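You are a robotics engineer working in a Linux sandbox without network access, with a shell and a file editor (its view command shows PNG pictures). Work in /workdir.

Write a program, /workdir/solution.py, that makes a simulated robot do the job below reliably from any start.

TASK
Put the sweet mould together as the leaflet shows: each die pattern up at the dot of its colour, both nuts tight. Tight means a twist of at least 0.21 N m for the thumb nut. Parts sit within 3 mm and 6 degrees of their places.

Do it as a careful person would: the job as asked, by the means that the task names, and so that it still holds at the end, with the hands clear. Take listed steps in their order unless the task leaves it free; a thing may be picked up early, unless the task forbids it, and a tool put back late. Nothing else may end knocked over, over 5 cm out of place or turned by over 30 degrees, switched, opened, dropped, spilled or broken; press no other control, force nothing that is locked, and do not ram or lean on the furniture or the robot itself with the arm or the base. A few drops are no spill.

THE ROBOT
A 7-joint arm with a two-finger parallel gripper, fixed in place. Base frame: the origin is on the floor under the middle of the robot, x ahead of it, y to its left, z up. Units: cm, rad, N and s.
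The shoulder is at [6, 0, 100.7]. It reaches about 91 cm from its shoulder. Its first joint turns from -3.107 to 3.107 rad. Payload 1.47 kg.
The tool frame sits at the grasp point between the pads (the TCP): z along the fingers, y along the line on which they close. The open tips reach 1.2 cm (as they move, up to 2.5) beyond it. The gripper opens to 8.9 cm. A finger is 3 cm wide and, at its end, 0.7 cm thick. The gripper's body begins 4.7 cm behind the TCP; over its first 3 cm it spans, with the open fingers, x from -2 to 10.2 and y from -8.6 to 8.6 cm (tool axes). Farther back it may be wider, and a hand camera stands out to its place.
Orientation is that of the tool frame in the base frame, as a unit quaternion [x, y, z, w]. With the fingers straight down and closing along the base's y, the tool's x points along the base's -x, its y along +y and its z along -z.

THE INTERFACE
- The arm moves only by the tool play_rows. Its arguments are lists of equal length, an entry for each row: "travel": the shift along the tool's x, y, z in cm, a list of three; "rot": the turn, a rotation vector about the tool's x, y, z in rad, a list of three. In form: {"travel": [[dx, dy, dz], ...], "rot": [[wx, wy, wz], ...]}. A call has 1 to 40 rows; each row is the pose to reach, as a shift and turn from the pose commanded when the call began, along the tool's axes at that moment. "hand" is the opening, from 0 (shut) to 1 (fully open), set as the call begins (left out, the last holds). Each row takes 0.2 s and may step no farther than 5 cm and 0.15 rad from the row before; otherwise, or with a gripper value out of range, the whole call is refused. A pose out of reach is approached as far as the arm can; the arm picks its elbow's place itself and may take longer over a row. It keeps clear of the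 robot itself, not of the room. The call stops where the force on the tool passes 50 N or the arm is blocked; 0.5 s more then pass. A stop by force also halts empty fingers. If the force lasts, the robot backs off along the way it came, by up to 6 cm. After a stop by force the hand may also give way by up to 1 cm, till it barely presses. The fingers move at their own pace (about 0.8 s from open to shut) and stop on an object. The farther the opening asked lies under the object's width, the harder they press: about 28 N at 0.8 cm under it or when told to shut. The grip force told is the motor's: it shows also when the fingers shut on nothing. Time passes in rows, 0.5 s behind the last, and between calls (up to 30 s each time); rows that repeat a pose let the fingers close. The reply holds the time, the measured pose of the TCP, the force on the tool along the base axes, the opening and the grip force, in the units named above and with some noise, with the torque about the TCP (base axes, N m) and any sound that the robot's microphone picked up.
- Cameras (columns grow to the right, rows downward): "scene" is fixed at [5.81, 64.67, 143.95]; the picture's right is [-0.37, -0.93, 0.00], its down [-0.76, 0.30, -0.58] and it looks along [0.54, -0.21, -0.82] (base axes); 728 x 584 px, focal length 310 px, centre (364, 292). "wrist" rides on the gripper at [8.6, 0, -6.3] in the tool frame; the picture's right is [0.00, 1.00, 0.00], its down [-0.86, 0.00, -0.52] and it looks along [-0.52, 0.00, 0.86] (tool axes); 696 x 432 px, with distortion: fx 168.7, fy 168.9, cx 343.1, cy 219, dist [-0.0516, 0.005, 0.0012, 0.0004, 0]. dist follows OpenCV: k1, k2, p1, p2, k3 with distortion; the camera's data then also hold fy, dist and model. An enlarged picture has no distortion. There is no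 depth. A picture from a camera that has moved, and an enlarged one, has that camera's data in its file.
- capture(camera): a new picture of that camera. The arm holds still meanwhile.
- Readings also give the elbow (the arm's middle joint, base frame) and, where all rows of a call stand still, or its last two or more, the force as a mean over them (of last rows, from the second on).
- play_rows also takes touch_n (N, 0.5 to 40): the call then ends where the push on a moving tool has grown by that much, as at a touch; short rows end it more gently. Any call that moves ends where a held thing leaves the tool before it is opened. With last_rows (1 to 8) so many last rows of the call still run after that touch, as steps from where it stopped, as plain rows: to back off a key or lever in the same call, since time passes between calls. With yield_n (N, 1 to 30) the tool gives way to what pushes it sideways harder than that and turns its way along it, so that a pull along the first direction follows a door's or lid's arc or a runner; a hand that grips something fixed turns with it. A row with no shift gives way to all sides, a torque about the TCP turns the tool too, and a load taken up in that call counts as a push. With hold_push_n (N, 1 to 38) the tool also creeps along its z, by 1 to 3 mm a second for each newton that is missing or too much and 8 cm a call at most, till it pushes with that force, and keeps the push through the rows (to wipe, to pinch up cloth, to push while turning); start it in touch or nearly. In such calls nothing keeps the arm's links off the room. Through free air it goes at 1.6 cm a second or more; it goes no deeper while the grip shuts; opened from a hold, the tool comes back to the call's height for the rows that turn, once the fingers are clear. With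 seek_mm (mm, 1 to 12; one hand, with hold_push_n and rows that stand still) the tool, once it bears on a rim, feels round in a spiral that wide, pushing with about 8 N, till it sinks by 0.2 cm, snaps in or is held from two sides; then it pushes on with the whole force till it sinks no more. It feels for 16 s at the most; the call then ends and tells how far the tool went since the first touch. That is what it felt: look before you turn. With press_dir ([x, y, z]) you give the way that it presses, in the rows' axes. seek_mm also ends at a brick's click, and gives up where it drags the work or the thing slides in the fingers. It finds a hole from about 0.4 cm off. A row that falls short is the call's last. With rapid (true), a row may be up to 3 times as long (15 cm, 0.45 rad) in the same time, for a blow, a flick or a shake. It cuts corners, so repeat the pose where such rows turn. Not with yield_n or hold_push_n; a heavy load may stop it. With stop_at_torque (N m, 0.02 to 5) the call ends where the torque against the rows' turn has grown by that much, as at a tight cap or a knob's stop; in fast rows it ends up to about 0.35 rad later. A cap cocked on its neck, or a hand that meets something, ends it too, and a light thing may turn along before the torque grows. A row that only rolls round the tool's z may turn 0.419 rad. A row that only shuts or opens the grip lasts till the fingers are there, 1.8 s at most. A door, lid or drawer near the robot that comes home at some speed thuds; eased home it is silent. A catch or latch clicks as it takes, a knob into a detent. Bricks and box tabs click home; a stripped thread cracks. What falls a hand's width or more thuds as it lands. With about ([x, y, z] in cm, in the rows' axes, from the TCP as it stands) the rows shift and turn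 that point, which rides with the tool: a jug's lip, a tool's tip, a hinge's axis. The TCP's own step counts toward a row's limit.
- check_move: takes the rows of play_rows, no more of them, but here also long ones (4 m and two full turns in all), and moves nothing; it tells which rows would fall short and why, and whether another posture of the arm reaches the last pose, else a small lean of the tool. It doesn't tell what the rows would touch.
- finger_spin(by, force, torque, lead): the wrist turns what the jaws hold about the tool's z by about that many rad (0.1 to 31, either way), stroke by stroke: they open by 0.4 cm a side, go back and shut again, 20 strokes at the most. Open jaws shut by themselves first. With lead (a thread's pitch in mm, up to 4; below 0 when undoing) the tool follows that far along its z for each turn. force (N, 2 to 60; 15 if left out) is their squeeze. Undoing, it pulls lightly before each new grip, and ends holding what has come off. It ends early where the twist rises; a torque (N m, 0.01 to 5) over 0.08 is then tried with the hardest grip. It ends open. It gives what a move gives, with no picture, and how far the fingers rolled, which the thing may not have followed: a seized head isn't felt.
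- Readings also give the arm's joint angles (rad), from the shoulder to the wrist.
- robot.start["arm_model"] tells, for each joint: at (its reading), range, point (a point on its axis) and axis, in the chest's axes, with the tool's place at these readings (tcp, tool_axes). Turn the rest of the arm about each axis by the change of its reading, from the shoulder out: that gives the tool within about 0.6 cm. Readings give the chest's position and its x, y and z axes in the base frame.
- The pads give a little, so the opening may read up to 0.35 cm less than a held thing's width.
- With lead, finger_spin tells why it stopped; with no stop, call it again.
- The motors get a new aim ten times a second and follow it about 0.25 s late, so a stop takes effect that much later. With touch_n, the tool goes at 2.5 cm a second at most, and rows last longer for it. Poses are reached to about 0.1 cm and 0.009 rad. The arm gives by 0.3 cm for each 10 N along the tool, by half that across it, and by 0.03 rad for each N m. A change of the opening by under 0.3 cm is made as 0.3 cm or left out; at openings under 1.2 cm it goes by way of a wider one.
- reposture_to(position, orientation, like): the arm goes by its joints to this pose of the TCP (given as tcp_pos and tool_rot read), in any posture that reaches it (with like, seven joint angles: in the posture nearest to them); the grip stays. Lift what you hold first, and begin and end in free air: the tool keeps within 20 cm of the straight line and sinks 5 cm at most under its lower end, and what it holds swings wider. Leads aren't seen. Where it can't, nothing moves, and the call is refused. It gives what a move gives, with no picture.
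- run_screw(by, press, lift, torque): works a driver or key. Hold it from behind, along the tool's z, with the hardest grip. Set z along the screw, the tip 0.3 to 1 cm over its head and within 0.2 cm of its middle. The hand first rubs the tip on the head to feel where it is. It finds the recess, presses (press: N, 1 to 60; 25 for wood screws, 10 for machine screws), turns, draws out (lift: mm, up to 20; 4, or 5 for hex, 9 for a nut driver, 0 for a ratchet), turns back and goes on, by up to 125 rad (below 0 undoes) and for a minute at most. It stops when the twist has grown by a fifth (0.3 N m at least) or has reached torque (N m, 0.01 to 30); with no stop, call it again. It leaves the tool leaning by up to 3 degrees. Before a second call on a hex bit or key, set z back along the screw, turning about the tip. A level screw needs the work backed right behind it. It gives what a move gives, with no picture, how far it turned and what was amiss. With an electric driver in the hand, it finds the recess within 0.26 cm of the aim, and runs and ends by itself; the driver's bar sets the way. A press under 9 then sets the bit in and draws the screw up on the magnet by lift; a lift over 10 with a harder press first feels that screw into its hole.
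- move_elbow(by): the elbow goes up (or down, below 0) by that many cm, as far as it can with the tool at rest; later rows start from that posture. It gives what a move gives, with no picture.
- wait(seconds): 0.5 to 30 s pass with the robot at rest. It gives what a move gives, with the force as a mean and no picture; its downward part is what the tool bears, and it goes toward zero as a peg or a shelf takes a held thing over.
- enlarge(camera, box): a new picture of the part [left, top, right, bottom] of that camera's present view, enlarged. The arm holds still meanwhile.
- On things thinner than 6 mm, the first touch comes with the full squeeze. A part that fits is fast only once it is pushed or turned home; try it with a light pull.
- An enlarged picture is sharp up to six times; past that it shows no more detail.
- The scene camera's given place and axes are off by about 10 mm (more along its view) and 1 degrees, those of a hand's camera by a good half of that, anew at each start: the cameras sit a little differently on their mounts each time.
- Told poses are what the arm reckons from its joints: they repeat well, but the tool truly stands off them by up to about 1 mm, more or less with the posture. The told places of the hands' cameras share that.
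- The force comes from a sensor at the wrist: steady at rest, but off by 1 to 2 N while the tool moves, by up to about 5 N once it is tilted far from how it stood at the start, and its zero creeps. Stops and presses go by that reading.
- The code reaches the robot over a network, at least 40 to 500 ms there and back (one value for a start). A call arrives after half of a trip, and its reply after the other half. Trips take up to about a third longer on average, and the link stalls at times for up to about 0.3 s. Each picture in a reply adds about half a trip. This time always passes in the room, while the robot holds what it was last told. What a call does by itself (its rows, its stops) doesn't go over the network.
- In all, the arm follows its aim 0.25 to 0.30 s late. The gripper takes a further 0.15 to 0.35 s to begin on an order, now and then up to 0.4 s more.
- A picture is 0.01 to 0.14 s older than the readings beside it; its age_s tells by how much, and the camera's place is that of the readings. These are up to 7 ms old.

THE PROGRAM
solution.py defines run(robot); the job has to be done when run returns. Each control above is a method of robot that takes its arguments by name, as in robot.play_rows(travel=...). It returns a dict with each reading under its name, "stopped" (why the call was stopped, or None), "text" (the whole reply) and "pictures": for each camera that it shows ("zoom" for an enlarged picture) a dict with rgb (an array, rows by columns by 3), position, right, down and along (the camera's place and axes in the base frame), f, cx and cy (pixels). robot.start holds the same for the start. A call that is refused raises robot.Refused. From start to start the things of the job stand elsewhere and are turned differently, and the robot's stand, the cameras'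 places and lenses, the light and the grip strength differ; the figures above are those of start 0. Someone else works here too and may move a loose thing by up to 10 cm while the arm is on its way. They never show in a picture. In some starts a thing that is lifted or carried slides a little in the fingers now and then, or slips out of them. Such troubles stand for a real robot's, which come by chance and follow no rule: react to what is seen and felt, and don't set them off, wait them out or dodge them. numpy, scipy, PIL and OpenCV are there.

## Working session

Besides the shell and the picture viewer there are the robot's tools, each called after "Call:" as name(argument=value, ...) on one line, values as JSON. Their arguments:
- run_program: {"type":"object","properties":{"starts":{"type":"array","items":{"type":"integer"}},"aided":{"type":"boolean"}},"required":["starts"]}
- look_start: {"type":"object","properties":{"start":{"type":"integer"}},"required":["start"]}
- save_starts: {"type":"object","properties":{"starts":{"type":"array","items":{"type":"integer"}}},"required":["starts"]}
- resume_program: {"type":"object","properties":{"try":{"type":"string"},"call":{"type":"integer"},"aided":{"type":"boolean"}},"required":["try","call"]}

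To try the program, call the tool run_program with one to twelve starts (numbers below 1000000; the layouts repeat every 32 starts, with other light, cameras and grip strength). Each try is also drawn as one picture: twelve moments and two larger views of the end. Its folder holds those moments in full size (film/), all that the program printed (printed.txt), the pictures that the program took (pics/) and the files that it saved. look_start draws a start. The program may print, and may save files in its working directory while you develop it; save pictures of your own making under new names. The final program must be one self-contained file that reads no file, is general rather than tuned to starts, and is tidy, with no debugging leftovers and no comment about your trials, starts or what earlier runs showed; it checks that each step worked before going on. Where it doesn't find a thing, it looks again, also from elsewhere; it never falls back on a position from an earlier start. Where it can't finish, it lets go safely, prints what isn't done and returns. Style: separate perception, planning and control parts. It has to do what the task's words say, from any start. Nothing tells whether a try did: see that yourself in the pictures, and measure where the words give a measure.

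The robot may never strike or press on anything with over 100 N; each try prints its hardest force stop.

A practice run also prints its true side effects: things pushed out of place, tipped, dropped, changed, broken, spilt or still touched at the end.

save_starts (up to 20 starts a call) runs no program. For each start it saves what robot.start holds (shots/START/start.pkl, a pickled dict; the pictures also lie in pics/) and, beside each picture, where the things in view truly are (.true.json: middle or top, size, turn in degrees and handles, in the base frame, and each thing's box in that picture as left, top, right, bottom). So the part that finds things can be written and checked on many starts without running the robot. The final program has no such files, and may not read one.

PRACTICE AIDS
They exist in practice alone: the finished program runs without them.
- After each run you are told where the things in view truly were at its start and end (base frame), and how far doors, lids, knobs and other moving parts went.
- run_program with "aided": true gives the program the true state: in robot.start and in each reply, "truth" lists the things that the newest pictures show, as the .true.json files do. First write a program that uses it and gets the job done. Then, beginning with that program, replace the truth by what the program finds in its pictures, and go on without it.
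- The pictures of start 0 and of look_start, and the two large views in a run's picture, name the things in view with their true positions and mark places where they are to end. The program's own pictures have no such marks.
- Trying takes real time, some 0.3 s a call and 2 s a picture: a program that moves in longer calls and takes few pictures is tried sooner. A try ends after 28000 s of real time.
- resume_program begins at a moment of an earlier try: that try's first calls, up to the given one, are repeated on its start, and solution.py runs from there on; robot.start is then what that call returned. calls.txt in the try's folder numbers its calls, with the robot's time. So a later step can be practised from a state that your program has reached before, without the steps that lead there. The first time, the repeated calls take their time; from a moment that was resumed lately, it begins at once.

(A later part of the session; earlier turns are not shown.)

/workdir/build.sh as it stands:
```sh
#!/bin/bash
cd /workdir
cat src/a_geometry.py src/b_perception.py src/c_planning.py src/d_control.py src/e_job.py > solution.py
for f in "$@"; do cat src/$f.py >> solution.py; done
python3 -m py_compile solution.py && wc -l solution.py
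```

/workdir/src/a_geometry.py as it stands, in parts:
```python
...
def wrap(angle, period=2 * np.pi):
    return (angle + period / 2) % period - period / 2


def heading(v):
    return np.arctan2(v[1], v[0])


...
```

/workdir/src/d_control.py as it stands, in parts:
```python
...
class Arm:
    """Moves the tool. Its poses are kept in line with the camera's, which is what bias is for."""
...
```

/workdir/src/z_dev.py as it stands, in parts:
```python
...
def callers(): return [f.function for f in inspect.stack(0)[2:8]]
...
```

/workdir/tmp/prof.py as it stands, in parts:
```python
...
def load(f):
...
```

```bash
cd /workdir; cat src/b_perception.py
```

```text
# =============================================================================
# Perception
# =============================================================================

HUES = {"pink": 356.0, "yellow": 45.0, "green": 79.0}
OVERHEAD_SCALE = 10.0           # pixels per cm on the table
LEAST_RELIEF = 0.22
LEAST_SCORE = {BASE: 0.65, PLATE: 0.65, DIE: 0.7, NUT: 0.7, PUSHER: 0.55, LEAFLET: 0.5}


class View:
    """A picture without distortion. Its camera stands at told * mount; the fingers at tool are in front of it."""

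    def __init__(self, rgb, told, mount, focal, centre, tool, opening, valid=None):
        self.image = cv2.GaussianBlur(rgb.astype(np.float32), (0, 0), 0.7)
        self.told, self.mount, self.focal, self.centre = told, mount, focal, np.array(centre, float)
        self.tool, self.opening = tool, opening
        self.valid = np.ones(rgb.shape[:2], bool) if valid is None else valid
        self._field = None

    @property
    def camera(self):
        return self.told * self.mount

    def project(self, points):
        local = self.camera.undo(points)
        return local[..., :2] / np.maximum(local[..., 2:], 0.3) * self.focal + self.centre

    def on_level(self, pixels, z):
        """The points at height z that these pixels show."""
        flat = (np.asarray(pixels, float) - self.centre) / self.focal
        rays = np.concatenate([flat, np.ones_like(flat[..., :1])], -1) @ self.camera.R.T
        return self.camera.p + rays * (z - self.camera.p[2]) / np.minimum(rays[..., 2:], -0.05)

    def read(self, layer, pixels):
        """The values of a layer at these pixels, zero outside the picture."""
        u, v = np.moveaxis(np.rint(pixels).astype(int), -1, 0)
        height, width = self.valid.shape
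        inside = (u >= 0) & (u < width) & (v >= 0) & (v < height)
        return layer[np.clip(v, 0, height - 1), np.clip(u, 0, width - 1)] * inside

    def shows(self, points):
        """Which points are in the picture and not behind the fingers."""
        local, eye = self.tool.undo(points), self.tool.undo(self.camera.p)
        free = last_exits(local, unit(eye - local), np.vstack([finger_boxes(self.opening), BODY_BOXES[:1]])) < 0.1
        return free & self.read(self.valid, self.project(points))

    def scale_at(self, point):
        return self.focal / max(self.camera.undo(point)[2], 1.0)

    def shrunk(self, factor):
        if factor > 0.9:
            return self
        image, valid = (cv2.resize(layer, None, fx=factor, fy=factor, interpolation=cv2.INTER_AREA)
                        for layer in (self.image, self.valid.astype(np.float32)))
        return View(image, self.told, self.mount, self.focal * factor, (self.centre + 0.5) * factor - 0.5,
                    self.tool, self.opening, valid > 0.99)

    @property
    def field(self):
        """Edge direction as a complex number of twice its angle; near 1 in size on any clear edge."""
        if self._field is None:
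            light = cv2.GaussianBlur(self.image.mean(2), (0, 0), 3)[..., None] + 30
            gradient = (cv2.Scharr(self.image, -1, 1, 0) + 1j * cv2.Scharr(self.image, -1, 0, 1)) / (32 * light)
            doubled = -(gradient ** 2).sum(2)
            self._field = (doubled / (abs(doubled) + 0.03 ** 2) * self.valid).astype(np.complex64)
        return self._field


def overhead(views, table_z, middle, half_size):
    """Stitches views taken from one place into a view straight down from there."""
    camera = Pose(views[0].camera.p, np.diag([1, -1, -1]))
    pixels, focal = int(2 * half_size * OVERHEAD_SCALE), (camera.p[2] - table_z) * OVERHEAD_SCALE
    centre = pixels / 2 + (camera.p[:2] - middle[:2]) * (1, -1) * OVERHEAD_SCALE
    total, weights = np.zeros((pixels, pixels, 3), np.float32), np.zeros((pixels, pixels), np.float32)
    for view in views:
        view = view.shrunk(1.5 * OVERHEAD_SCALE / view.scale_at(np.array([*middle[:2], table_z])))
        lens = [np.array([[f, 0, x], [0, f, y], [0, 0, 1]]) for f, (x, y) in ((view.focal, view.centre), (focal, centre))]
        warp = lens[0] @ view.camera.R.T @ camera.R @ np.linalg.inv(lens[1])
        weight = cv2.distanceTransform(np.pad(view.valid, 1).astype(np.uint8), cv2.DIST_L2, 3)[1:-1, 1:-1] ** 2
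        image, weight = (cv2.warpPerspective(layer, warp, (pixels, pixels), flags=cv2.WARP_INVERSE_MAP | cv2.INTER_LINEAR)
                         for layer in (view.image, weight))
        steps = np.arange(pixels)
        weight *= warp[2, 0] * steps + warp[2, 1] * steps[:, None] + warp[2, 2] > 0
        total += image * weight[..., None]
        weights += weight
    valid = cv2.erode((weights > 1).astype(np.uint8), np.ones((7, 7))) > 0
    return View(total / np.maximum(weights, 1e-3)[..., None], camera, ORIGIN, focal, centre, view.tool, view.opening, valid)


def hidden(points, eye, things):
    """Which points have one of the things between them and the eye."""
    towards = unit(eye - points)
    rays = points[:, None] + np.geomspace(0.06, 30, 52)[:, None] * towards[:, None]
    blocked = np.zeros(len(points), bool)
    for thing in things:
        near = np.linalg.norm(np.cross(thing.middle - points, towards), axis=1) < thing.shape.radius + 3
        blocked[near] |= thing.contains(rays[near]).any(1)
    return blocked


def facing_edges(thing, eye):
    """The points and tangents of the edges that the thing turns to the eye."""
    edges = thing.shape.edges(thing.pose.undo(eye))
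    points, tangents = thing.pose.apply(edges[:, :3]), edges[:, 3:] @ thing.pose.R.T
    facing = ~hidden(points, eye, [thing])
    return points[facing], tangents[facing]


def visible_edges(thing, view, others=()):
    points, tangents = facing_edges(thing, view.camera.p)
    free = view.shows(points) & ~hidden(points, view.camera.p, others)
    return points[free], tangents[free]


def share_in_sight(thing, view, others):
    return len(visible_edges(thing, view, others)[0]) / len(facing_edges(thing, view.camera.p)[0])


def outline_score(view, points, tangents):
    """From about 0 to 1: how well the picture's edges run along these (over the last but one axis)."""
    pixels = view.project(points)
    along = view.project(points + 0.02 * tangents) - pixels
    along = along[..., 0] - 1j * along[..., 1]
    agreement = (view.read(view.field, pixels) * (along / (abs(along) + 1e-9)) ** 2).real
    return agreement.sum(-1) / np.maximum(view.read(view.valid, pixels).sum(-1), 0.5 * points.shape[-2] + 1)


def is_there(thing, view, others=()):
    """Scores the thing on the picture, and tells whether that is good enough; less will do in the hand's shadow."""
    allowance = 0.22 * (np.linalg.norm(thing.middle - view.tool.p) < 12)
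    view = view.shrunk(2 * OVERHEAD_SCALE / view.scale_at(thing.middle))
    thing.score = float(outline_score(view, *visible_edges(thing, view, others)))
    return thing.score > LEAST_SCORE[thing.shape] - allowance and share_in_sight(thing, view, others) > 0.3


def snap(thing, view, shifts, others=()):
    """Moves the thing by whichever of the shifts suits the picture best."""
    view = view.shrunk(OVERHEAD_SCALE / view.scale_at(thing.middle))
    points, tangents = visible_edges(thing, view, others)
    scores = outline_score(view, points + shifts[:, None], tangents)
    thing.pose = thing.pose.moved(shifts[scores.argmax()])


def shift_grid(axis_a, axis_b, reach, step=0.1):
    steps = np.arange(-reach, reach + step / 2, step)
    return np.array([a * np.asarray(axis_a) + b * np.asarray(axis_b) for a in steps for b in steps])


def nearest_edges(view, pixels, normals, reach):
    """For each pixel, the offset along its normal to a clear edge close by, and a weight."""
    offsets = np.arange(-reach - 1, reach + 1.01, 0.5)
    lines = pixels[:, None] + offsets[:, None] * normals[:, None]
    sideways = normals[:, None, ::-1] * (1, -1)
    profiles = np.mean([cv2.remap(view.image, (lines + k * sideways).astype(np.float32), None, cv2.INTER_CUBIC,
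                                  borderMode=cv2.BORDER_REPLICATE) for k in (-1.5, 0, 1.5)], axis=0)
    slope, offsets = np.linalg.norm(profiles[:, 2:] - profiles[:, :-2], axis=2), offsets[1:-1]
    peaks = (slope[:, 1:-1] >= slope[:, 2:]) & (slope[:, 1:-1] > slope[:, :-2])
    merit = peaks * np.sqrt(slope[:, 1:-1]) * np.exp(-(offsets[1:-1] / reach) ** 2)
    rows, best = np.arange(len(pixels)), merit.argmax(1) + 1
    before, peak, after = (slope[rows, best + k] for k in (-1, 0, 1))
    found = offsets[best] + np.clip(0.25 * (before - after) / np.minimum(before - 2 * peak + after, -1e-6), -0.5, 0.5)
    usable = peaks.any(1) & view.read(view.valid, pixels + found[:, None] * normals)
    return found, usable * np.clip((peak - 1.5) / 8, 0, 1)


def edge_equations(thing, view, others, reach):
    """Pixel errors of the thing's edges, their weights, and their rates of change with
    the thing's pose (shift, turn) and the camera's (shift, turn, along its own axes)."""
    points, tangents = visible_edges(thing, view, others)
    if not len(points):
        return np.zeros(0), np.zeros(0), np.zeros((0, 12))
    pixels = view.project(points)
    along = view.project(points + 0.02 * tangents) - pixels
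    normals = unit(along[:, ::-1] * (1, -1) + 1e-9)
    errors, weights = nearest_edges(view, pixels, normals, max(1.5, reach * view.scale_at(thing.middle)))
    local = view.camera.undo(points)
    rates = np.column_stack([normals, -(normals * local[:, :2]).sum(1) / local[:, 2]]) * view.focal / local[:, 2:]
    outer = rates @ view.camera.R.T
    return errors, weights, np.hstack([outer, np.cross(points - thing.middle, outer), -rates, -np.cross(local, rates)])


ON_TABLE = np.diag([1.0, 1.0, 0, 0, 0, 0.05])
UPRIGHT = np.diag([1.0, 1.0, 1.0, 0, 0, 0.05])
ANY_WAY = np.diag([0.5, 0.5, 0.5, 0.2, 0.2, 0.2])
SUNK_IN_HAND = np.diag([0.03, 0.1, 0.5, 0.003, 0.002, 0.003])
SWUNG_IN_HAND = np.diag([0.5, 0.1, 0.5, 0.003, 0.05, 0.003])
MOUNT_PLAY = np.diag([0.3, 0.3, 0.3, 0.01, 0.01, 0.01])


def fit(thing, views, play, others=(), reaches=(0.2, 0.1, 0.06, 0.04), mount_play=np.zeros((6, 6))):
    """Refines the thing's pose, and with mount_play the camera's mount, on the pictures' edges.
    The columns of play are the shifts and turns that are to be expected."""
    basis = np.block([[play, np.zeros((6, 6))], [np.zeros((6, 6)), mount_play]])
    done = np.zeros(12)
    for reach in reaches:
        errors, weights, rates = map(np.concatenate, zip(*(edge_equations(thing, v, others, reach) for v in views)))
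        rates, step = rates @ basis, np.zeros(12)
        tolerance = max(0.5, 0.3 * reach * max(view.scale_at(thing.middle) for view in views))
        for _ in range(6):
            weighted = rates.T * weights / (tolerance ** 2 + (errors - rates @ step) ** 2)
            step = np.linalg.solve(weighted @ rates + np.eye(12), weighted @ errors - done)
        done += step
        change = basis @ step
        middle = thing.middle + change[:3]
        thing.pose = thing.pose.moved(0, change[3:6])
        thing.pose = thing.pose.moved(middle - thing.middle)
        for view in views:
            view.mount = view.mount * Pose(change[6:9], turn(change[9:]))


def ring_map(top, radius, z, table_z):
    """Over the table's pixels in an overhead view: how clear a level circle at height z above each is."""
    growth = (top.camera.p[2] - table_z) / (top.camera.p[2] - z)
    size = radius * growth * OVERHEAD_SCALE
    v, u = np.mgrid[-int(size) - 3:int(size) + 4, -int(size) - 3:int(size) + 4]
    band = np.exp(-((np.hypot(u, v) - size) / 1.0) ** 2)
    kernel = -band * np.exp(2j * np.arctan2(v, u)) / band.sum()
    response = cv2.filter2D(top.field.real.copy(), -1, kernel.real) + cv2.filter2D(top.field.imag.copy(), -1, kernel.imag)
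    scaling = np.column_stack([np.eye(2) / growth, top.centre * (1 - 1 / growth)])
    return cv2.warpAffine(response, scaling, response.shape[::-1])


def peaks_of(response, top, table_z, least, most):
    rows, columns = np.nonzero((response >= cv2.dilate(response, np.ones((9, 9)))) & (response > least))
    order = np.argsort(-response[rows, columns])[:most]
    return top.on_level(np.column_stack([columns, rows])[order], table_z)


def find_block(shape, top, table_z, others=()):
    """The best match for the base or the plate, lying flat, in an overhead view."""
    rings = ring_map(top, 1.95, table_z + shape.height - 0.1, table_z)
    rotations = turn(np.outer(np.arange(0, 2 * np.pi, 0.02), UP))
    points, tangents = (np.einsum("aij,nj->ani", rotations, part) for part in np.hsplit(shape.top_edges[::2], 2))
    matches = []
    for spot in peaks_of(rings, top, table_z, 0.15, 25):
        for hole in POCKETS:
            middles = spot - hole * rotations[:, :, 0]
            scores = outline_score(top, points + middles[:, None], tangents)
            matches.append((scores.max(), Thing(shape, Pose(middles[scores.argmax()], rotations[scores.argmax()]))))
    things = [thing for _, thing in sorted(matches, key=lambda match: -match[0])[:4]]
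    for thing in things:
        fit(thing, [top], ON_TABLE + np.diag([0, 0, 0.3 * (shape is BASE), 0, 0, 0]), others, (0.4, 0.25, 0.15))
    things = [thing for thing in things if is_there(thing, top, others) and not overlaps(thing, others)]
    return max(things, key=lambda thing: thing.score, default=None)


def overlaps(thing, others):
    core = thing.middle + 0.7 * (thing.skin - thing.middle)
    return any(other.shape.spans(other.pose.undo(core)).mean() > 0.1 for other in others)


def colour_at(view, points):
    """Hue in degrees and saturation at these points, or None if they don't show."""
    pixels = view.project(points)[view.shows(points)]
    if len(pixels) < 3:
        return None
    rgb = np.median([view.read(view.image[..., k], pixels) for k in range(3)], axis=1)
    return cv2.cvtColor(np.float32(rgb / 255)[None, None], cv2.COLOR_RGB2HSV)[0, 0, :2]


def hue_error(hue, colour):
    return abs(wrap(hue - HUES[colour], 360))


def die_colour(die, view):
    """The colour of a die's top, or None if what stands there has none of the dies' colours."""
    sample = colour_at(view, die.pose.apply(circle(0, DIE.height, 1.1)[:, :3]))
    if sample is None:
        return None
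    colour = min(HUES, key=lambda name: hue_error(sample[0], name))
    plain_wood = colour == "yellow" and sample[1] < 0.55
    return None if plain_wood or sample[1] < 0.15 or hue_error(sample[0], colour) > 25 else colour


def dot_colours(base, views):
    """The colours of the dots, pocket by pocket."""
    samples = [[colour_at(view, base.pose.apply(circle(x, BASE.height, DOT_RADIUS / 2, DOT_Y)[:, :3]))
                for view in views] for x in POCKETS]
    return min(itertools.permutations(HUES), key=lambda order: sum(
        hue_error(sample[0], colour) for colour, dot in zip(order, samples) for sample in dot if sample is not None))


CUES = {DIE: [(1.75, 2.75)], NUT: [(1.44, 1.8), (0.43, 1.8)], PUSHER: [(1.8, 1.7), (1.2, 5.2), (0.9, 5.5)]}


def find_round_parts(top, table_z, others):
    """The dies, nuts and pushers that stand on the table in an overhead view."""
    matches = []
    for shape, cues in CUES.items():
        response = np.mean([ring_map(top, radius, table_z + z, table_z) for radius, z in cues], axis=0)
        for spot in peaks_of(response, top, table_z, 0.2, 25):
            thing = Thing(shape, Pose(spot))
            if overlaps(thing, others) or share_in_sight(thing, top, others) < 0.6:
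                continue
            fit(thing, [top], ON_TABLE, others, (0.2, 0.12))
            if shape is DIE:
                thing.colour = die_colour(thing, top)
            if is_there(thing, top, others) and (shape is not DIE or thing.colour):
                matches.append(thing)
    found = []
    for thing in sorted(matches, key=lambda match: -match.score):
        if not overlaps(thing, found):
            found.append(thing)
    return found


def find_leaflet(top, base, others):
    """The leaflet that stands behind the base, told from the wood by its paler colour."""
    paleness = cv2.GaussianBlur(top.image[..., 2] / (top.image[..., 0] + 1), (0, 0), 3)
    outline = LEAFLET.edges(None)[::2, :3]
    inwards = np.where(outline[:, 2:] < 1e-6, LEAFLET.slope, -np.sign(outline[:, :1]) * (1, 0, 0))
    spots = base.pose.apply([(x, y, 0) for x in np.arange(-30, 30, 1.0) for y in np.arange(3, 36, 0.7)])
    best = 0.0, None
    for yaw in base.pose.yaw + np.arange(-0.6, 0.6, 0.04):
        rotation = turn(yaw * UP)
        inner, outer = (top.project(spots[:, None] + (outline + side * inwards) @ rotation.T) for side in (0.6, -0.8))
        contrast = np.clip(top.read(paleness, inner) - top.read(paleness, outer), -0.15, 0.15)
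        scores = (contrast * top.read(top.valid, inner) * top.read(top.valid, outer)).mean(1)
        if scores.max() > best[0]:
            best = scores.max(), Thing(LEAFLET, Pose(spots[scores.argmax()], rotation))
    if best[0] < 0.05:
        return None
    fit(best[1], [top], ON_TABLE, others, (0.7, 0.4, 0.2))
    return best[1] if is_there(best[1], top, others) else None


def locate(thing, view, others, reach):
    """Finds a thing again within reach of where it stood."""
    snap(thing, view, shift_grid((1, 0, 0), (0, 1, 0), reach), others)
    fit(thing, [view], ON_TABLE, others, (0.3, 0.15, 0.08, 0.05))
    return is_there(thing, view, others)


def locate_in_hand(part, view, others):
    """Finds a held part. It is taken to be where it was, or else to have sunk between the
    pads, unless the picture clearly speaks for a slide sideways or a swing."""
    x, _, z = view.tool.R.T
    guesses = []
    for doubt, shifts, play in ((0, np.zeros((1, 3)), SUNK_IN_HAND),
                                (0.04, np.outer(np.arange(-0.6, 1.3, 0.1), z), SUNK_IN_HAND),
                                (0.15, shift_grid(x, z, 0.8), SWUNG_IN_HAND)):
        guess = part.at(part.pose)
        snap(guess, view, shifts, others)
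        fit(guess, [view], np.kron(np.eye(2), view.tool.R) @ play, others, (0.2, 0.1, 0.06, 0.04))
        if is_there(guess, view, others):
            guesses.append((guess.score - doubt, guess.pose))
    if guesses:
        part.pose = max(guesses, key=lambda guess: guess[0])[1]
    return bool(guesses)


def changed_spots(top, before, table_z):
    """The points of the table round which an overhead view differs most from an earlier one from the same place."""
    spot = top.on_level(top.centre, table_z)
    shift = np.column_stack([np.eye(2), top.project(spot) - before.project(spot)])
    image, valid = (cv2.warpAffine(layer, shift, top.valid.shape) for layer in (before.image, np.float32(before.valid)))
    ratio = np.log(cv2.GaussianBlur(top.image, (0, 0), 1.2) + 15) - np.log(cv2.GaussianBlur(image, (0, 0), 1.2) + 15)
    light = ratio.mean(2)
    difference = np.linalg.norm(ratio - light[..., None], axis=2) + abs(light - cv2.GaussianBlur(light, (0, 0), 6))
    grid = np.mgrid[:len(valid):5, :len(valid):5].T
    clear = top.shows(top.on_level(grid.reshape(-1, 2), table_z)).reshape(grid.shape[:2])
    clear = cv2.erode(cv2.resize(np.float32(clear), valid.shape) * valid, np.ones((25, 25))) > 0.99
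    return peaks_of(cv2.GaussianBlur(np.clip(difference - 0.05, 0, 0.12) * clear, (0, 0), 12), top, table_z, 0.006, 20)


def without(view, things):
    """The view with the edges of known things blanked out."""
    valid = np.uint8(view.valid)
    for thing in things:
        points, tangents = visible_edges(thing, view, [other for other in things if other is not thing])
        strokes = np.int32(np.rint(view.project(points[:, None] + [[-0.25], [0.25]] * tangents[:, None])))
        cv2.polylines(valid, list(strokes), False, 0, max(1, round(0.16 * view.scale_at(thing.middle))))
    return View(view.image, view.told, view.mount, view.focal, view.centre, view.tool, view.opening, valid > 0)


RESTS = {DIE: (0, np.pi / 2, np.pi), NUT: (0, np.pi / 2, np.pi), PUSHER: (0, 1.745, np.pi)}
TUMBLES = [leaning(lean, towards) for lean in np.linspace(0, np.pi, 15)
           for towards in np.linspace(0, 2 * np.pi, int(28 * np.sin(lean)) + 1, endpoint=False)]


def likeliest(part, views, trials, scale, count):
    """Distinct poses of a round part that suit the views best. Each trial is a rotation and places for the middle."""
    middle, matches, guesses = trials[0][1].mean(0), [], []
    views = [view.shrunk(scale / view.scale_at(middle)) for view in views]
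    for rotation, places in trials:
        if part.shape is not DIE or rotation[2, 2] > -0.01:     # a die's outline is the same either way up
            edges = [facing_edges(part.about(np.zeros(3), rotation), view.camera.p - middle) for view in views]
            scores = np.mean([outline_score(view, points[::2] + places[:, None], tangents[::2])
                              for view, (points, tangents) in zip(views, edges)], axis=0)
            matches.append((scores.max(), part.about(places[scores.argmax()], rotation)))
    for _, guess in sorted(matches, key=lambda match: -match[0]):
        if all(guess.pose.R[:, 2] @ other.pose.R[:, 2] < 0.94 for other in guesses):
            guesses.append(guess)
    return guesses[:count]


def tumbled_guesses(part, views, spots):
    """Likely poses of a round part that is turned any way, with its middle at one of the spots."""
    return likeliest(part, views, [(rotation, spots) for rotation in TUMBLES], 5, 8)


def resting_guesses(part, views, spot, table_z):
    """Likely poses of a round part that rests on the table, about where the first view shows that spot."""
    grid, trials = shift_grid((1, 0, 0), (0, 1, 0), 2.6, 0.13), []
    for lean in RESTS[part.shape]:
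        height = part.about(spot, leaning(lean, 0)).lowered_to(table_z).middle[2]
        places = views[0].on_level(views[0].project(spot), height) + grid
        trials += [(leaning(lean, towards), places) for towards in np.arange(0, 2 * np.pi * np.sin(lean) + 0.01, 0.13)]
    return likeliest(part, views, trials, 9, 6)


def rest_near(part):
    """The lean at which a round part rests on a level top, if it is near one."""
    return next((lean for lean in RESTS[part.shape] if abs(part.pose.lean - lean) < 0.12), None)


def best_fit(guesses, views, others, table_z):
    """Of these guesses, each refined, the one that the views bear out best.
    It may not be inside anything, and is more likely to lie at rest than propped up."""
    views = [view.shrunk(1.5 * OVERHEAD_SCALE / view.scale_at(guesses[0].middle)) for view in views]
    for guess in guesses:
        fit(guess, views, ANY_WAY, others, (0.4, 0.25, 0.15, 0.08))
        guess.score = np.mean([outline_score(view, *visible_edges(guess, view, others)) for view in views])
        guess.score *= np.mean([share_in_sight(guess, view, others) for view in views]) ** 0.25
        if len(views) > 1:
            guess.score -= max(0, table_z - 0.2 - guess.skin[:, 2].min()) + 0.1 * (rest_near(guess) is None)
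            guess.score -= sum(thing.contains(guess.skin).mean() for thing in others)
    return max(guesses, key=lambda guess: guess.score)


def find_stray(part, view, spot, table_z):
    """The likeliest pose of a round part that an overhead view shows near a spot of the table."""
    pixels = view.project(spot + shift_grid((1, 0, 0), (0, 1, 0), 2.0, 0.2))
    spots = np.vstack([view.on_level(pixels, table_z + height) for height in (1.5, 5.5)])
    return best_fit(tumbled_guesses(part, [view], spots) + resting_guesses(part, [view], spot, table_z), [view], (), table_z)


def relief(die, view):
    """From 0 to 1: how patterned the die's top looks, and how squarely the view faces it."""
    view = view.shrunk(2 * OVERHEAD_SCALE / view.scale_at(die.middle))
    face = die.pose.apply(np.vstack([circle(0, DIE.height, radius)[:, :3] for radius in np.arange(0.3, 1.4, 0.1)]))
    facing = unit(view.camera.p - face[0]) @ die.pose.R[:, 2] * view.shows(face).mean()
    return abs(view.read(view.field, view.project(face))).mean(), facing


def pattern_up(die, views):
    """The die, turned over if need be, so that its top is the end with the pattern."""
    ends = die, die.about(die.middle, die.pose.R @ turn((0, np.pi, 0)))
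    votes = [sum((depth - LEAST_RELIEF) * max(0, facing - 0.3) for depth, facing in (relief(end, view) for view in views))
             for end in ends]
    return ends[np.argmax(votes)]


def identify(guess, views, others, table_z):
    """How a round part lies that the first view has shown at guess; None if the other views don't bear that out."""
    blanked = [without(view, others) for view in views]
    pixels = views[0].project(guess.middle + shift_grid((1, 0, 0), (0, 1, 0), 0.6, 0.2))
    spots = np.vstack([views[0].on_level(pixels, table_z + height) for height in np.arange(0.7, 9.2, 0.3)])
    guesses = tumbled_guesses(guess, blanked, spots) + resting_guesses(guess, blanked, guess.middle, table_z)
    best = best_fit([guess.at(guess.pose)] + guesses, blanked, others, table_z)
    if best.score < 0.6 * LEAST_SCORE[best.shape]:
        return None
    if best.shape is DIE:
        if best.colour not in [die_colour(best, view) for view in views]:
            return None
        best = pattern_up(best, views[1:])
    lean = best.pose.lean if rest_near(best) is None else rest_near(best)
    best = best.about(best.middle, leaning(lean, heading(best.pose.R[:, 2])))
    return best.lowered_to(table_z) if best.skin[:, 2].min() < table_z + 0.3 else best


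def calibrate(base, views, others):
    """Finds how the camera truly sits on the hand, and the base, from views from several sides."""
    rows, middles = [], []
    for view in views:
        seen = base.at(base.pose)
        snap(seen, view, shift_grid((1, 0, 0), (0, 1, 0), 2.0), others)
        fit(seen, [view], UPRIGHT, others, (0.5, 0.3, 0.15))
        rows.append(np.hstack([np.eye(3), -view.camera.R]))
        middles.append(seen.middle)
    rows = np.vstack(rows + [np.hstack([np.zeros((3, 3)), 0.1 * np.eye(3)])])
    middle, shift = np.split(np.linalg.lstsq(rows, np.hstack(middles + [np.zeros(3)]), rcond=None)[0], 2)
    base.pose = base.pose.moved(middle - base.middle)
    for view in views:
        view.mount = view.mount * Pose(shift)
    fit(base, views, UPRIGHT, others, (0.4, 0.25, 0.15, 0.1, 0.06, 0.04), MOUNT_PLAY)
    return all([is_there(base, view, others) for view in views])
```

```bash
cd /workdir; ls runs | tail -12; ls runs/025_start35* | head -20; head -c 1500 runs/025_start35*/calls.txt; grep -n "SHORT\|UNWIND\|MISHAP\|^install" runs/025_start35*/log.txt | cut -c1-260 | head -30
```

```text
024_start36
024_start39
024_start42
024_start45
025_start32
025_start35
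025_start37
025_start38
025_start41
025_start43
025_start44
025_start46
calls.txt
d001_measure_base_base.jpg
d002_calibrate_base.jpg
d003_calibrate_base.jpg
d004_calibrate_base.jpg
d005_calibrate_base.jpg
d006_calibrate_base.jpg
d007_calibrate_base.jpg
d008_finds_die.jpg
d009_finds_die.jpg
d010_finds_die.jpg
d011_identify.jpg
d011_identify.pkl
d012_changes.jpg
d012_changes.pkl
d013_finds_die.jpg
d014_finds_die.jpg
d015_identify.jpg
d015_identify.pkl
d016_changes.jpg
1 3.0 s play_rows
2 5.9 s play_rows
3 6.1 s enlarge
4 6.4 s enlarge
5 6.7 s enlarge
6 6.9 s enlarge
7 10.8 s play_rows
8 10.9 s enlarge
9 11.2 s enlarge
10 11.4 s enlarge
11 11.7 s enlarge
12 12.8 s enlarge
13 16.6 s play_rows
14 16.8 s enlarge
15 19.5 s play_rows
16 19.7 s enlarge
17 23.0 s play_rows
18 23.1 s enlarge
19 25.5 s play_rows
20 25.7 s enlarge
21 27.8 s play_rows
22 27.9 s enlarge
23 30.3 s play_rows
24 34.1 s play_rows
25 34.3 s enlarge
26 34.6 s enlarge
27 34.9 s enlarge
28 35.1 s enlarge
29 37.3 s play_rows
30 37.5 s enlarge
31 37.7 s enlarge
32 38.0 s enlarge
33 38.2 s enlarge
34 43.6 s play_rows
35 43.7 s enlarge
36 44.0 s enlarge
37 44.2 s enlarge
38 44.5 s enlarge
39 51.7 s play_rows
40 51.9 s enlarge
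41 53.1 s play_rows
42 56.1 s play_rows
43 56.3 s enlarge
44 57.5 s play_rows
45 58.6 s play_rows
46 59.7 s play_rows
47 60.7 s play_rows
48 62.4 s play_rows
49 63.9 s play_rows
50 64.2 s enlarge
51 68.2 s play_rows
52 71.0 s play_rows
53 72.0 s play_rows
54 75.9 s play_rows
55 76.1 s enlarge
56 76.4 s enlarge
57 76.6 s enlarge
58 76.9 s enlarge
59 79.2 s play_rows
60 79.3 s enlarge
61 79.6 s enlarge
62 79.9 s enlarge
63 80.1 s enlarge
64 84.9 s play_rows
65 85.0 s enlarge
66 85.3 s enlarge
67 85.6 s enlarge
68 85.9 s enlarge
69 91.8 s play_rows
70 91.9 s enlarge
71 95.2 s play_rows
72 95.3 s enlarge
73 98.5 s play_rows
74 98.7 s enlarge
75 109.4 s play_rows
76 113.0 s play_rows
77 113.2 s enlarge
78 114.4 s play_rows
79 117.1 s play_rows
80 117.3 s enlarge
826:install t 27.8 die[24.334 55.193 76.954]
52:install MISHAP the arm was stopped: stopped in row 11: the held thing left the tool; the commanded pose is now the measured one
54:install t 71.0 die[24.334 55.193 76.954]
83:pick MISHAP it isn't where it was
84:install MISHAP it isn't where it was
86:install t 117.1 die[24.334 55.193 76.954]
161:install t 229.4 die[28.215 51.296 76.954]
194:install t 269.8 die[32.095 47.398 76.954]
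255:install t 360.5 plate[28.215 51.296 78.254]
271:pick MISHAP the fingers didn't get hold of it
272:install MISHAP the fingers didn't get hold of it
274:install t 386.1 plate[28.215 51.296 78.254]
277:  SHORT [16.472 40.978 86.991] [16.216 40.991 84.633] [3.035, -1.258, -1.377, 2.253, -1.21, 1.513, -0.211] ['chest position: [-0.01, -0.01, 100.7]', 'chest axes: [[1.0, 0.0, 0.0], [0.0, 1.0, 0.0], [0.0, 0.0, 1.0]]']
278:install MISHAP the arm didn't get where it was sent
280:install t 387.6 plate[28.215 51.296 78.254]
303:pick MISHAP the fingers didn't get hold of it
304:install MISHAP the fingers didn't get hold of it
306:install t 420.9 plate[28.215 51.296 78.254]
309:  SHORT [16.619 41.213 87.927] [16.338 41.265 84.633] [3.035, -1.218, -1.367, 2.238, -1.178, 1.508, -0.248] ['chest position: [-0.01, -0.01, 100.7]', 'chest axes: [[1.0, 0.0, 0.0], [0.0, 1.0, 0.0], [0.0, 0.0, 1.0]]']
310:install MISHAP the arm didn't get where it was sent
312:install t 422.6 plate[28.215 51.296 78.254]
338:  SHORT [20.343 42.59  78.403] [29.273 50.233 85.728] [3.065, -1.433, -1.564, 2.196, -1.452, 1.497, 2.855] ['chest position: [-0.01, -0.01, 100.7]', 'chest axes: [[1.0, 0.0, 0.0], [0.0, 1.0, 0.0], [0.0, 0.0, 1.0]]']
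339:install MISHAP the arm didn't get where it was sent
345:install t 466.9 plate[28.215 51.296 78.254]
364:  SHORT [15.748 42.063 84.038] [15.712 42.096 79.884] [3.061, -0.869, -1.581, 2.276, -1.007, 1.131, -0.332] ['chest position: [-0.01, -0.01, 100.7]', 'chest axes: [[1.0, 0.0, 0.0], [0.0, 1.0, 0.0], [0.0, 0.0, 1.0]]']
365:pick MISHAP the arm didn't get where it was sent
366:install MISHAP the arm didn't get where it was sent
368:install t 493.3 plate[28.215 51.296 78.254]
394:  SHORT [17.196 41.321 78.448] [28.215 51.296 85.834] [3.06, -1.405, -1.562, 2.281, -1.442, 1.466, -0.204] ['chest position: [-0.01, -0.01, 100.7]', 'chest axes: [[1.0, 0.0, 0.0], [0.0, 1.0, -0.0001], [0.0, 0.0001, 1.0]]']
395:install MISHAP the arm didn't get where it was sent
```

```bash
cd /workdir; python3 - <<'E'
import pickle,glob
f=sorted(glob.glob('shots/*/start.pkl'))[0]
s=pickle.load(open(f,'rb'))
print(f, s.keys()); print(s['arm_model'])
import numpy as np
for f in sorted(glob.glob('shots/*/start.pkl'))[:20]:
    s=pickle.load(open(f,'rb')); print(f.split('/')[1], s['joint angles'], s['tcp_pos'], s['elbow'], s['chest position'])
E
```

```text
shots/0/start.pkl dict_keys(['stopped', 'text', 't', 'tcp_pos', 'tool_rot', 'ft_force', 'wrist_torque', 'width', 'finger_force', 'joint angles', 'elbow', 'chest position', 'chest axes', 'pictures', 'arm_model'])
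{'at': [1.46346, -0.6901, -0.79081, 2.08148, -0.46897, 1.58458, -2.34747], 'range': [[-3.05433, 3.05433], [-2.02458, 2.05949], [-3.05433, 3.05433], [-0.05236, 3.15905], [-3.05433, 3.05433], [-1.65806, 3.10669], [-3.05433, 3.05433]], 'point': [[6.0, 0.0, 0.0], [6.0, 0.0, 0.0], [4.0, -18.54, 22.6], [8.02, -16.11, 24.95], [34.45, 5.79, 32.33], [34.45, 5.79, 32.33], [39.77, 11.22, 22.62]], 'axis': [[0.0, 0.0, 1.0], [-0.9943, 0.1071, 0.0], [-0.0682, -0.6329, 0.7712], [-0.6405, 0.6204, 0.4526], [0.7006, 0.7134, 0.0137], [-0.7135, 0.7007, 0.0007], [-0.0006, 0.0004, -1.0]], 'slides': [False, False, False, False, False, False, False], 'tcp': [39.76, 11.23, 7.64], 'tool_axes': [[-1.0, -0.0003, 0.0006], [-0.0003, 1.0, 0.0004], [-0.0006, 0.0004, -1.0]]}
0 [1.464, -0.689, -0.791, 2.082, -0.469, 1.585, -2.347] [39.75, 11.22, 108.34] [8.0, -16.1, 125.61] [-0.0, -0.0, 100.69]
1 [0.981, -0.143, 0.014, 2.021, 0.002, 1.264, -2.149] [29.77, 36.54, 102.81] [6.51, 0.91, 130.4] [-0.01, -0.0, 100.72]
10 [1.443, -0.141, 0.01, 2.051, 0.002, 1.232, -1.689] [11.06, 43.23, 101.69] [6.11, 1.0, 130.41] [0.0, 0.0, 100.7]
11 [1.016, -0.312, -0.642, 2.136, -0.197, 1.265, -2.684] [44.9, 11.41, 102.08] [6.0, -5.89, 129.92] [0.01, 0.0, 100.71]
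12 [-1.621, -0.764, 0.791, 1.991, 0.524, 1.721, 2.236] [38.69, -12.02, 111.5] [10.59, 17.39, 124.4] [-0.01, 0.01, 100.69]
13 [1.293, 0.112, 0.033, 1.747, -0.005, 1.281, -1.817] [18.59, 49.6, 102.28] [8.18, 8.22, 129.19] [0.0, -0.0, 100.71]
14 [1.04, -0.002, 0.007, 1.635, 0.0, 1.51, -2.094] [29.73, 41.11, 110.92] [8.6, 4.5, 129.99] [0.01, 0.01, 100.69]
15 [0.73, 0.031, 0.023, 1.803, 0.0, 1.307, -2.389] [41.69, 33.33, 103.68] [10.51, 4.19, 129.79] [-0.0, -0.01, 100.69]
2 [-0.738, -0.255, 0.302, 1.953, 0.075, 1.435, 2.684] [43.64, -15.35, 108.61] [5.2, 2.9, 130.28] [0.0, 0.01, 100.69]
3 [0.902, -0.01, 0.024, 1.857, 0.0, 1.295, -2.215] [34.57, 38.08, 103.49] [8.99, 4.0, 130.1] [-0.01, -0.01, 100.7]
4 [0.604, 0.021, 0.058, 1.815, -0.002, 1.306, -2.48] [44.35, 29.77, 103.76] [10.6, 3.6, 129.91] [-0.01, -0.01, 100.71]
5 [0.902, -0.199, -0.325, 1.874, -0.065, 1.457, -2.55] [42.31, 21.48, 109.49] [6.7, -1.8, 130.4] [-0.01, -0.01, 100.7]
6 [0.864, 0.068, 0.016, 1.543, -0.003, 1.529, -2.262] [37.59, 38.0, 111.25] [10.59, 5.49, 129.62] [0.01, -0.01, 100.7]
7 [1.281, -0.616, -0.675, 2.253, -0.377, 1.407, -2.377] [37.91, 13.51, 103.8] [5.31, -13.91, 127.01] [0.01, -0.0, 100.69]
8 [1.431, -0.225, 0.005, 2.155, 0.002, 1.211, -1.705] [11.49, 40.6, 100.97] [5.82, -1.39, 130.4] [0.02, 0.01, 100.72]
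9 [1.176, -0.389, -0.536, 1.936, -0.195, 1.545, -2.461] [39.44, 17.81, 111.55] [5.81, -7.41, 129.49] [0.01, -0.01, 100.7]
```

```bash
cd /workdir; cat tmp/ed.py; cat >> src/z_dev.py <<'E'
JL = open('joints.txt', 'w')
_play2 = Arm.play
def play(self, poses, opening=None, **options):
    stop = _play2(self, poses, opening, **options); r = self.reading; p = self.pose; d = p.p - (6, 0, 0); az = heading(d); q = r['joint angles']
    print('%6.1f %-26s az %5.2f r %4.1f z %5.1f tw %5.2f lean %4.2f | q1-az %5.2f q2 %5.2f q3 %5.2f q4 %5.2f q5 %5.2f q6 %5.2f q7 %5.2f elbow %s' % (r['t'], '/'.join([x for x in callers() if x not in ('wrapped', 'follow', 'play', 'g')][:2]), az, np.hypot(*d[:2]), p.p[2], wrap(p.yaw - az), np.pi - p.lean, q[0] - az, *q[1:], r['elbow']), file=JL, flush=True)
    return stop
Arm.play = play
E
./build.sh z_dev
```

```text
def sub(f,*pairs):
    s=open(f).read()
    for a,b in zip(pairs[::2],pairs[1::2]):
        assert s.count(a)==1,(f,a,s.count(a))
        s=s.replace(a,b)
    open(f,'w').write(s)
def cut(f,a,b,new):
    s=open(f).read(); assert s.count(a)==1,(f,a,s.count(a)); i=s.index(a); j=s.index(b,i) if b else len(s)
    open(f,'w').write(s[:i]+new+s[j:])
G,P,L,C,J,D=['src/'+x+'.py' for x in 'a_geometry b_perception c_planning d_control e_job z_dev'.split()]
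1805 solution.py
```

Call:
run_program(starts=[35,46,32], aided=true)

```text
start 35: the program ran to its end; ended at 1072 s after 709 calls; force stops 0; side effects: none; picture: runs/026_start35/film.png
truly, at the start (base frame, cm): pink die middle [4.3, 61.2, 75.4], turned 90.0 degrees; green die middle [10.2, 57.4, 75.4], turned -159.0 degrees; yellow die middle [20.7, 73.9, 75.4], turned -4.0 degrees; mould plate middle [16.2, 41.2, 75.5], turned -43.0 degrees; wooden pusher middle [35.2, 58.9, 76.8], turned 28.0 degrees; wooden pusher middle [46.6, 45.5, 76.8], turned 118.0 degrees; wooden pusher middle [45.5, 28.6, 76.8], turned -130.0 degrees; thumb nut middle [30.8, 30.1, 74.9], turned 42.0 degrees; thumb nut middle [33.7, 24.4, 74.9], turned 161.0 degrees; bamboo posy middle [64.1, 4.0, 79.1], turned 10.0 degrees
truly, at the end (base frame, cm): mould plate middle [28.1, 51.4, 78.3], turned -45.0 degrees; wooden pusher middle [24.2, 55.3, 81.1], turned 29.0 degrees; wooden pusher middle [28.2, 51.4, 81.1], turned 138.0 degrees; wooden pusher middle [32.0, 47.5, 81.1], turned -101.0 degrees; thumb nut middle [20.6, 58.8, 80.7], turned 68.0 degrees; thumb nut middle [35.5, 44.0, 80.7], turned 144.0 degrees
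fitting the green die: it isn't where it was
putting on thumb nut 1: the arm didn't get where it was sent
putting on thumb nut 1: the arm was stopped: stopped in row 9: the held thing left the tool; the commanded pose is now the measured one
putting on thumb nut 2: the arm was stopped: stopped in row 9: the held thing left the tool; the commanded pose is now the measured one
Done: the mould is put together.

start 46: the program ran to its end; ended at 644 s after 483 calls; force stops 0; side effects: none; picture: runs/026_start46/film.png
truly, at the start (base frame, cm): pink die middle [2.6, 63.7, 75.4], turned -52.0 degrees; green die middle [-5.7, 64.1, 75.4], turned -124.0 degrees; yellow die middle [4.9, 69.9, 75.4], turned -19.0 degrees; mould plate middle [19.5, 42.8, 75.5], turned -37.0 degrees; wooden pusher middle [48.1, 55.4, 76.8], turned -132.0 degrees; wooden pusher middle [41.0, 22.5, 76.8], turned 108.0 degrees; wooden pusher middle [50.1, 39.7, 76.8], turned 63.0 degrees; thumb nut middle [38.5, 32.6, 74.9], turned 166.0 degrees; thumb nut middle [46.6, 18.5, 74.9], turned 173.0 degrees
truly, at the end (base frame, cm): pink die middle [20.7, 58.8, 77.0], turned -5.0 degrees; green die middle [24.6, 55.0, 77.0], turned -154.0 degrees; yellow die middle [28.4, 51.1, 77.0], turned -49.0 degrees; mould plate middle [24.6, 55.0, 78.3], turned -45.0 degrees; wooden pusher middle [48.1, 55.4, 76.8], turned -132.0 degrees; wooden pusher middle [41.0, 22.5, 76.8], turned 108.0 degrees; wooden pusher middle [50.1, 39.7, 76.8], turned 63.0 degrees; thumb nut middle [17.1, 62.4, 80.7], turned 180.0 degrees; thumb nut middle [37.4, 43.3, 74.9], turned -172.0 degrees
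putting on thumb nut 2: the arm didn't get where it was sent
putting on thumb nut 2: the arm didn't get where it was sent
putting on thumb nut 2: the arm didn't get where it was sent
putting on thumb nut 2: the arm didn't get where it was sent
putting on thumb nut 2: the arm didn't get where it was sent
putting on thumb nut 2: the arm didn't get where it was sent
putting on thumb nut 2: the arm didn't get where it was sent
Not done: putting on thumb nut 2, and the steps after it.

start 32: the program ran to its end; ended at 1385 s after 826 calls; force stops 0; side effects: none; picture: runs/026_start32/film.png
truly, at the start (base frame, cm): pink die middle [15.1, 68.2, 75.4], turned 107.0 degrees; green die middle [19.3, 60.4, 75.4], turned 157.0 degrees; yellow die middle [27.2, 77.0, 75.4], turned 145.0 degrees; mould plate middle [50.9, 53.1, 75.5], turned -45.0 degrees; wooden pusher middle [28.9, 42.5, 76.8], turned 39.0 degrees; wooden pusher middle [46.5, 30.4, 76.8], turned 79.0 degrees; wooden pusher middle [62.0, 21.6, 76.8], turned 124.0 degrees; thumb nut middle [50.5, 36.0, 74.9], turned -123.0 degrees; thumb nut middle [54.9, 26.7, 74.9], turned 144.0 degrees
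truly, at the end (base frame, cm): yellow die middle [46.2, 47.5, 77.0], turned 130.0 degrees; mould plate middle [42.2, 51.4, 78.3], turned -45.0 degrees; wooden pusher middle [38.3, 55.3, 81.1], turned 38.0 degrees; wooden pusher middle [42.3, 51.5, 81.1], turned 91.0 degrees; wooden pusher middle [46.2, 47.6, 81.1], turned 154.0 degrees; thumb nut middle [34.8, 58.8, 80.7], turned -175.0 degrees; thumb nut middle [49.6, 44.0, 80.7], turned 172.0 degrees
fitting the green die: it isn't where it was
fitting the green die: the arm was stopped: stopped in row 13: the held thing left the tool; the commanded pose is now the measured one
putting on thumb nut 1: the arm was stopped: stopped in row 9: the held thing left the tool; the commanded pose is now the measured one
putting on thumb nut 1: the arm was stopped: stopped in row 6: the held thing left the tool; the commanded pose is now the measured one
putting on thumb nut 2: the arm was stopped: stopped in row 9: the held thing left the tool; the commanded pose is now the measured one
putting on thumb nut 2: the arm was stopped: stopped in row 8: the held thing left the tool; the commanded pose is now the measured one
Done: the mould is put together.
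```

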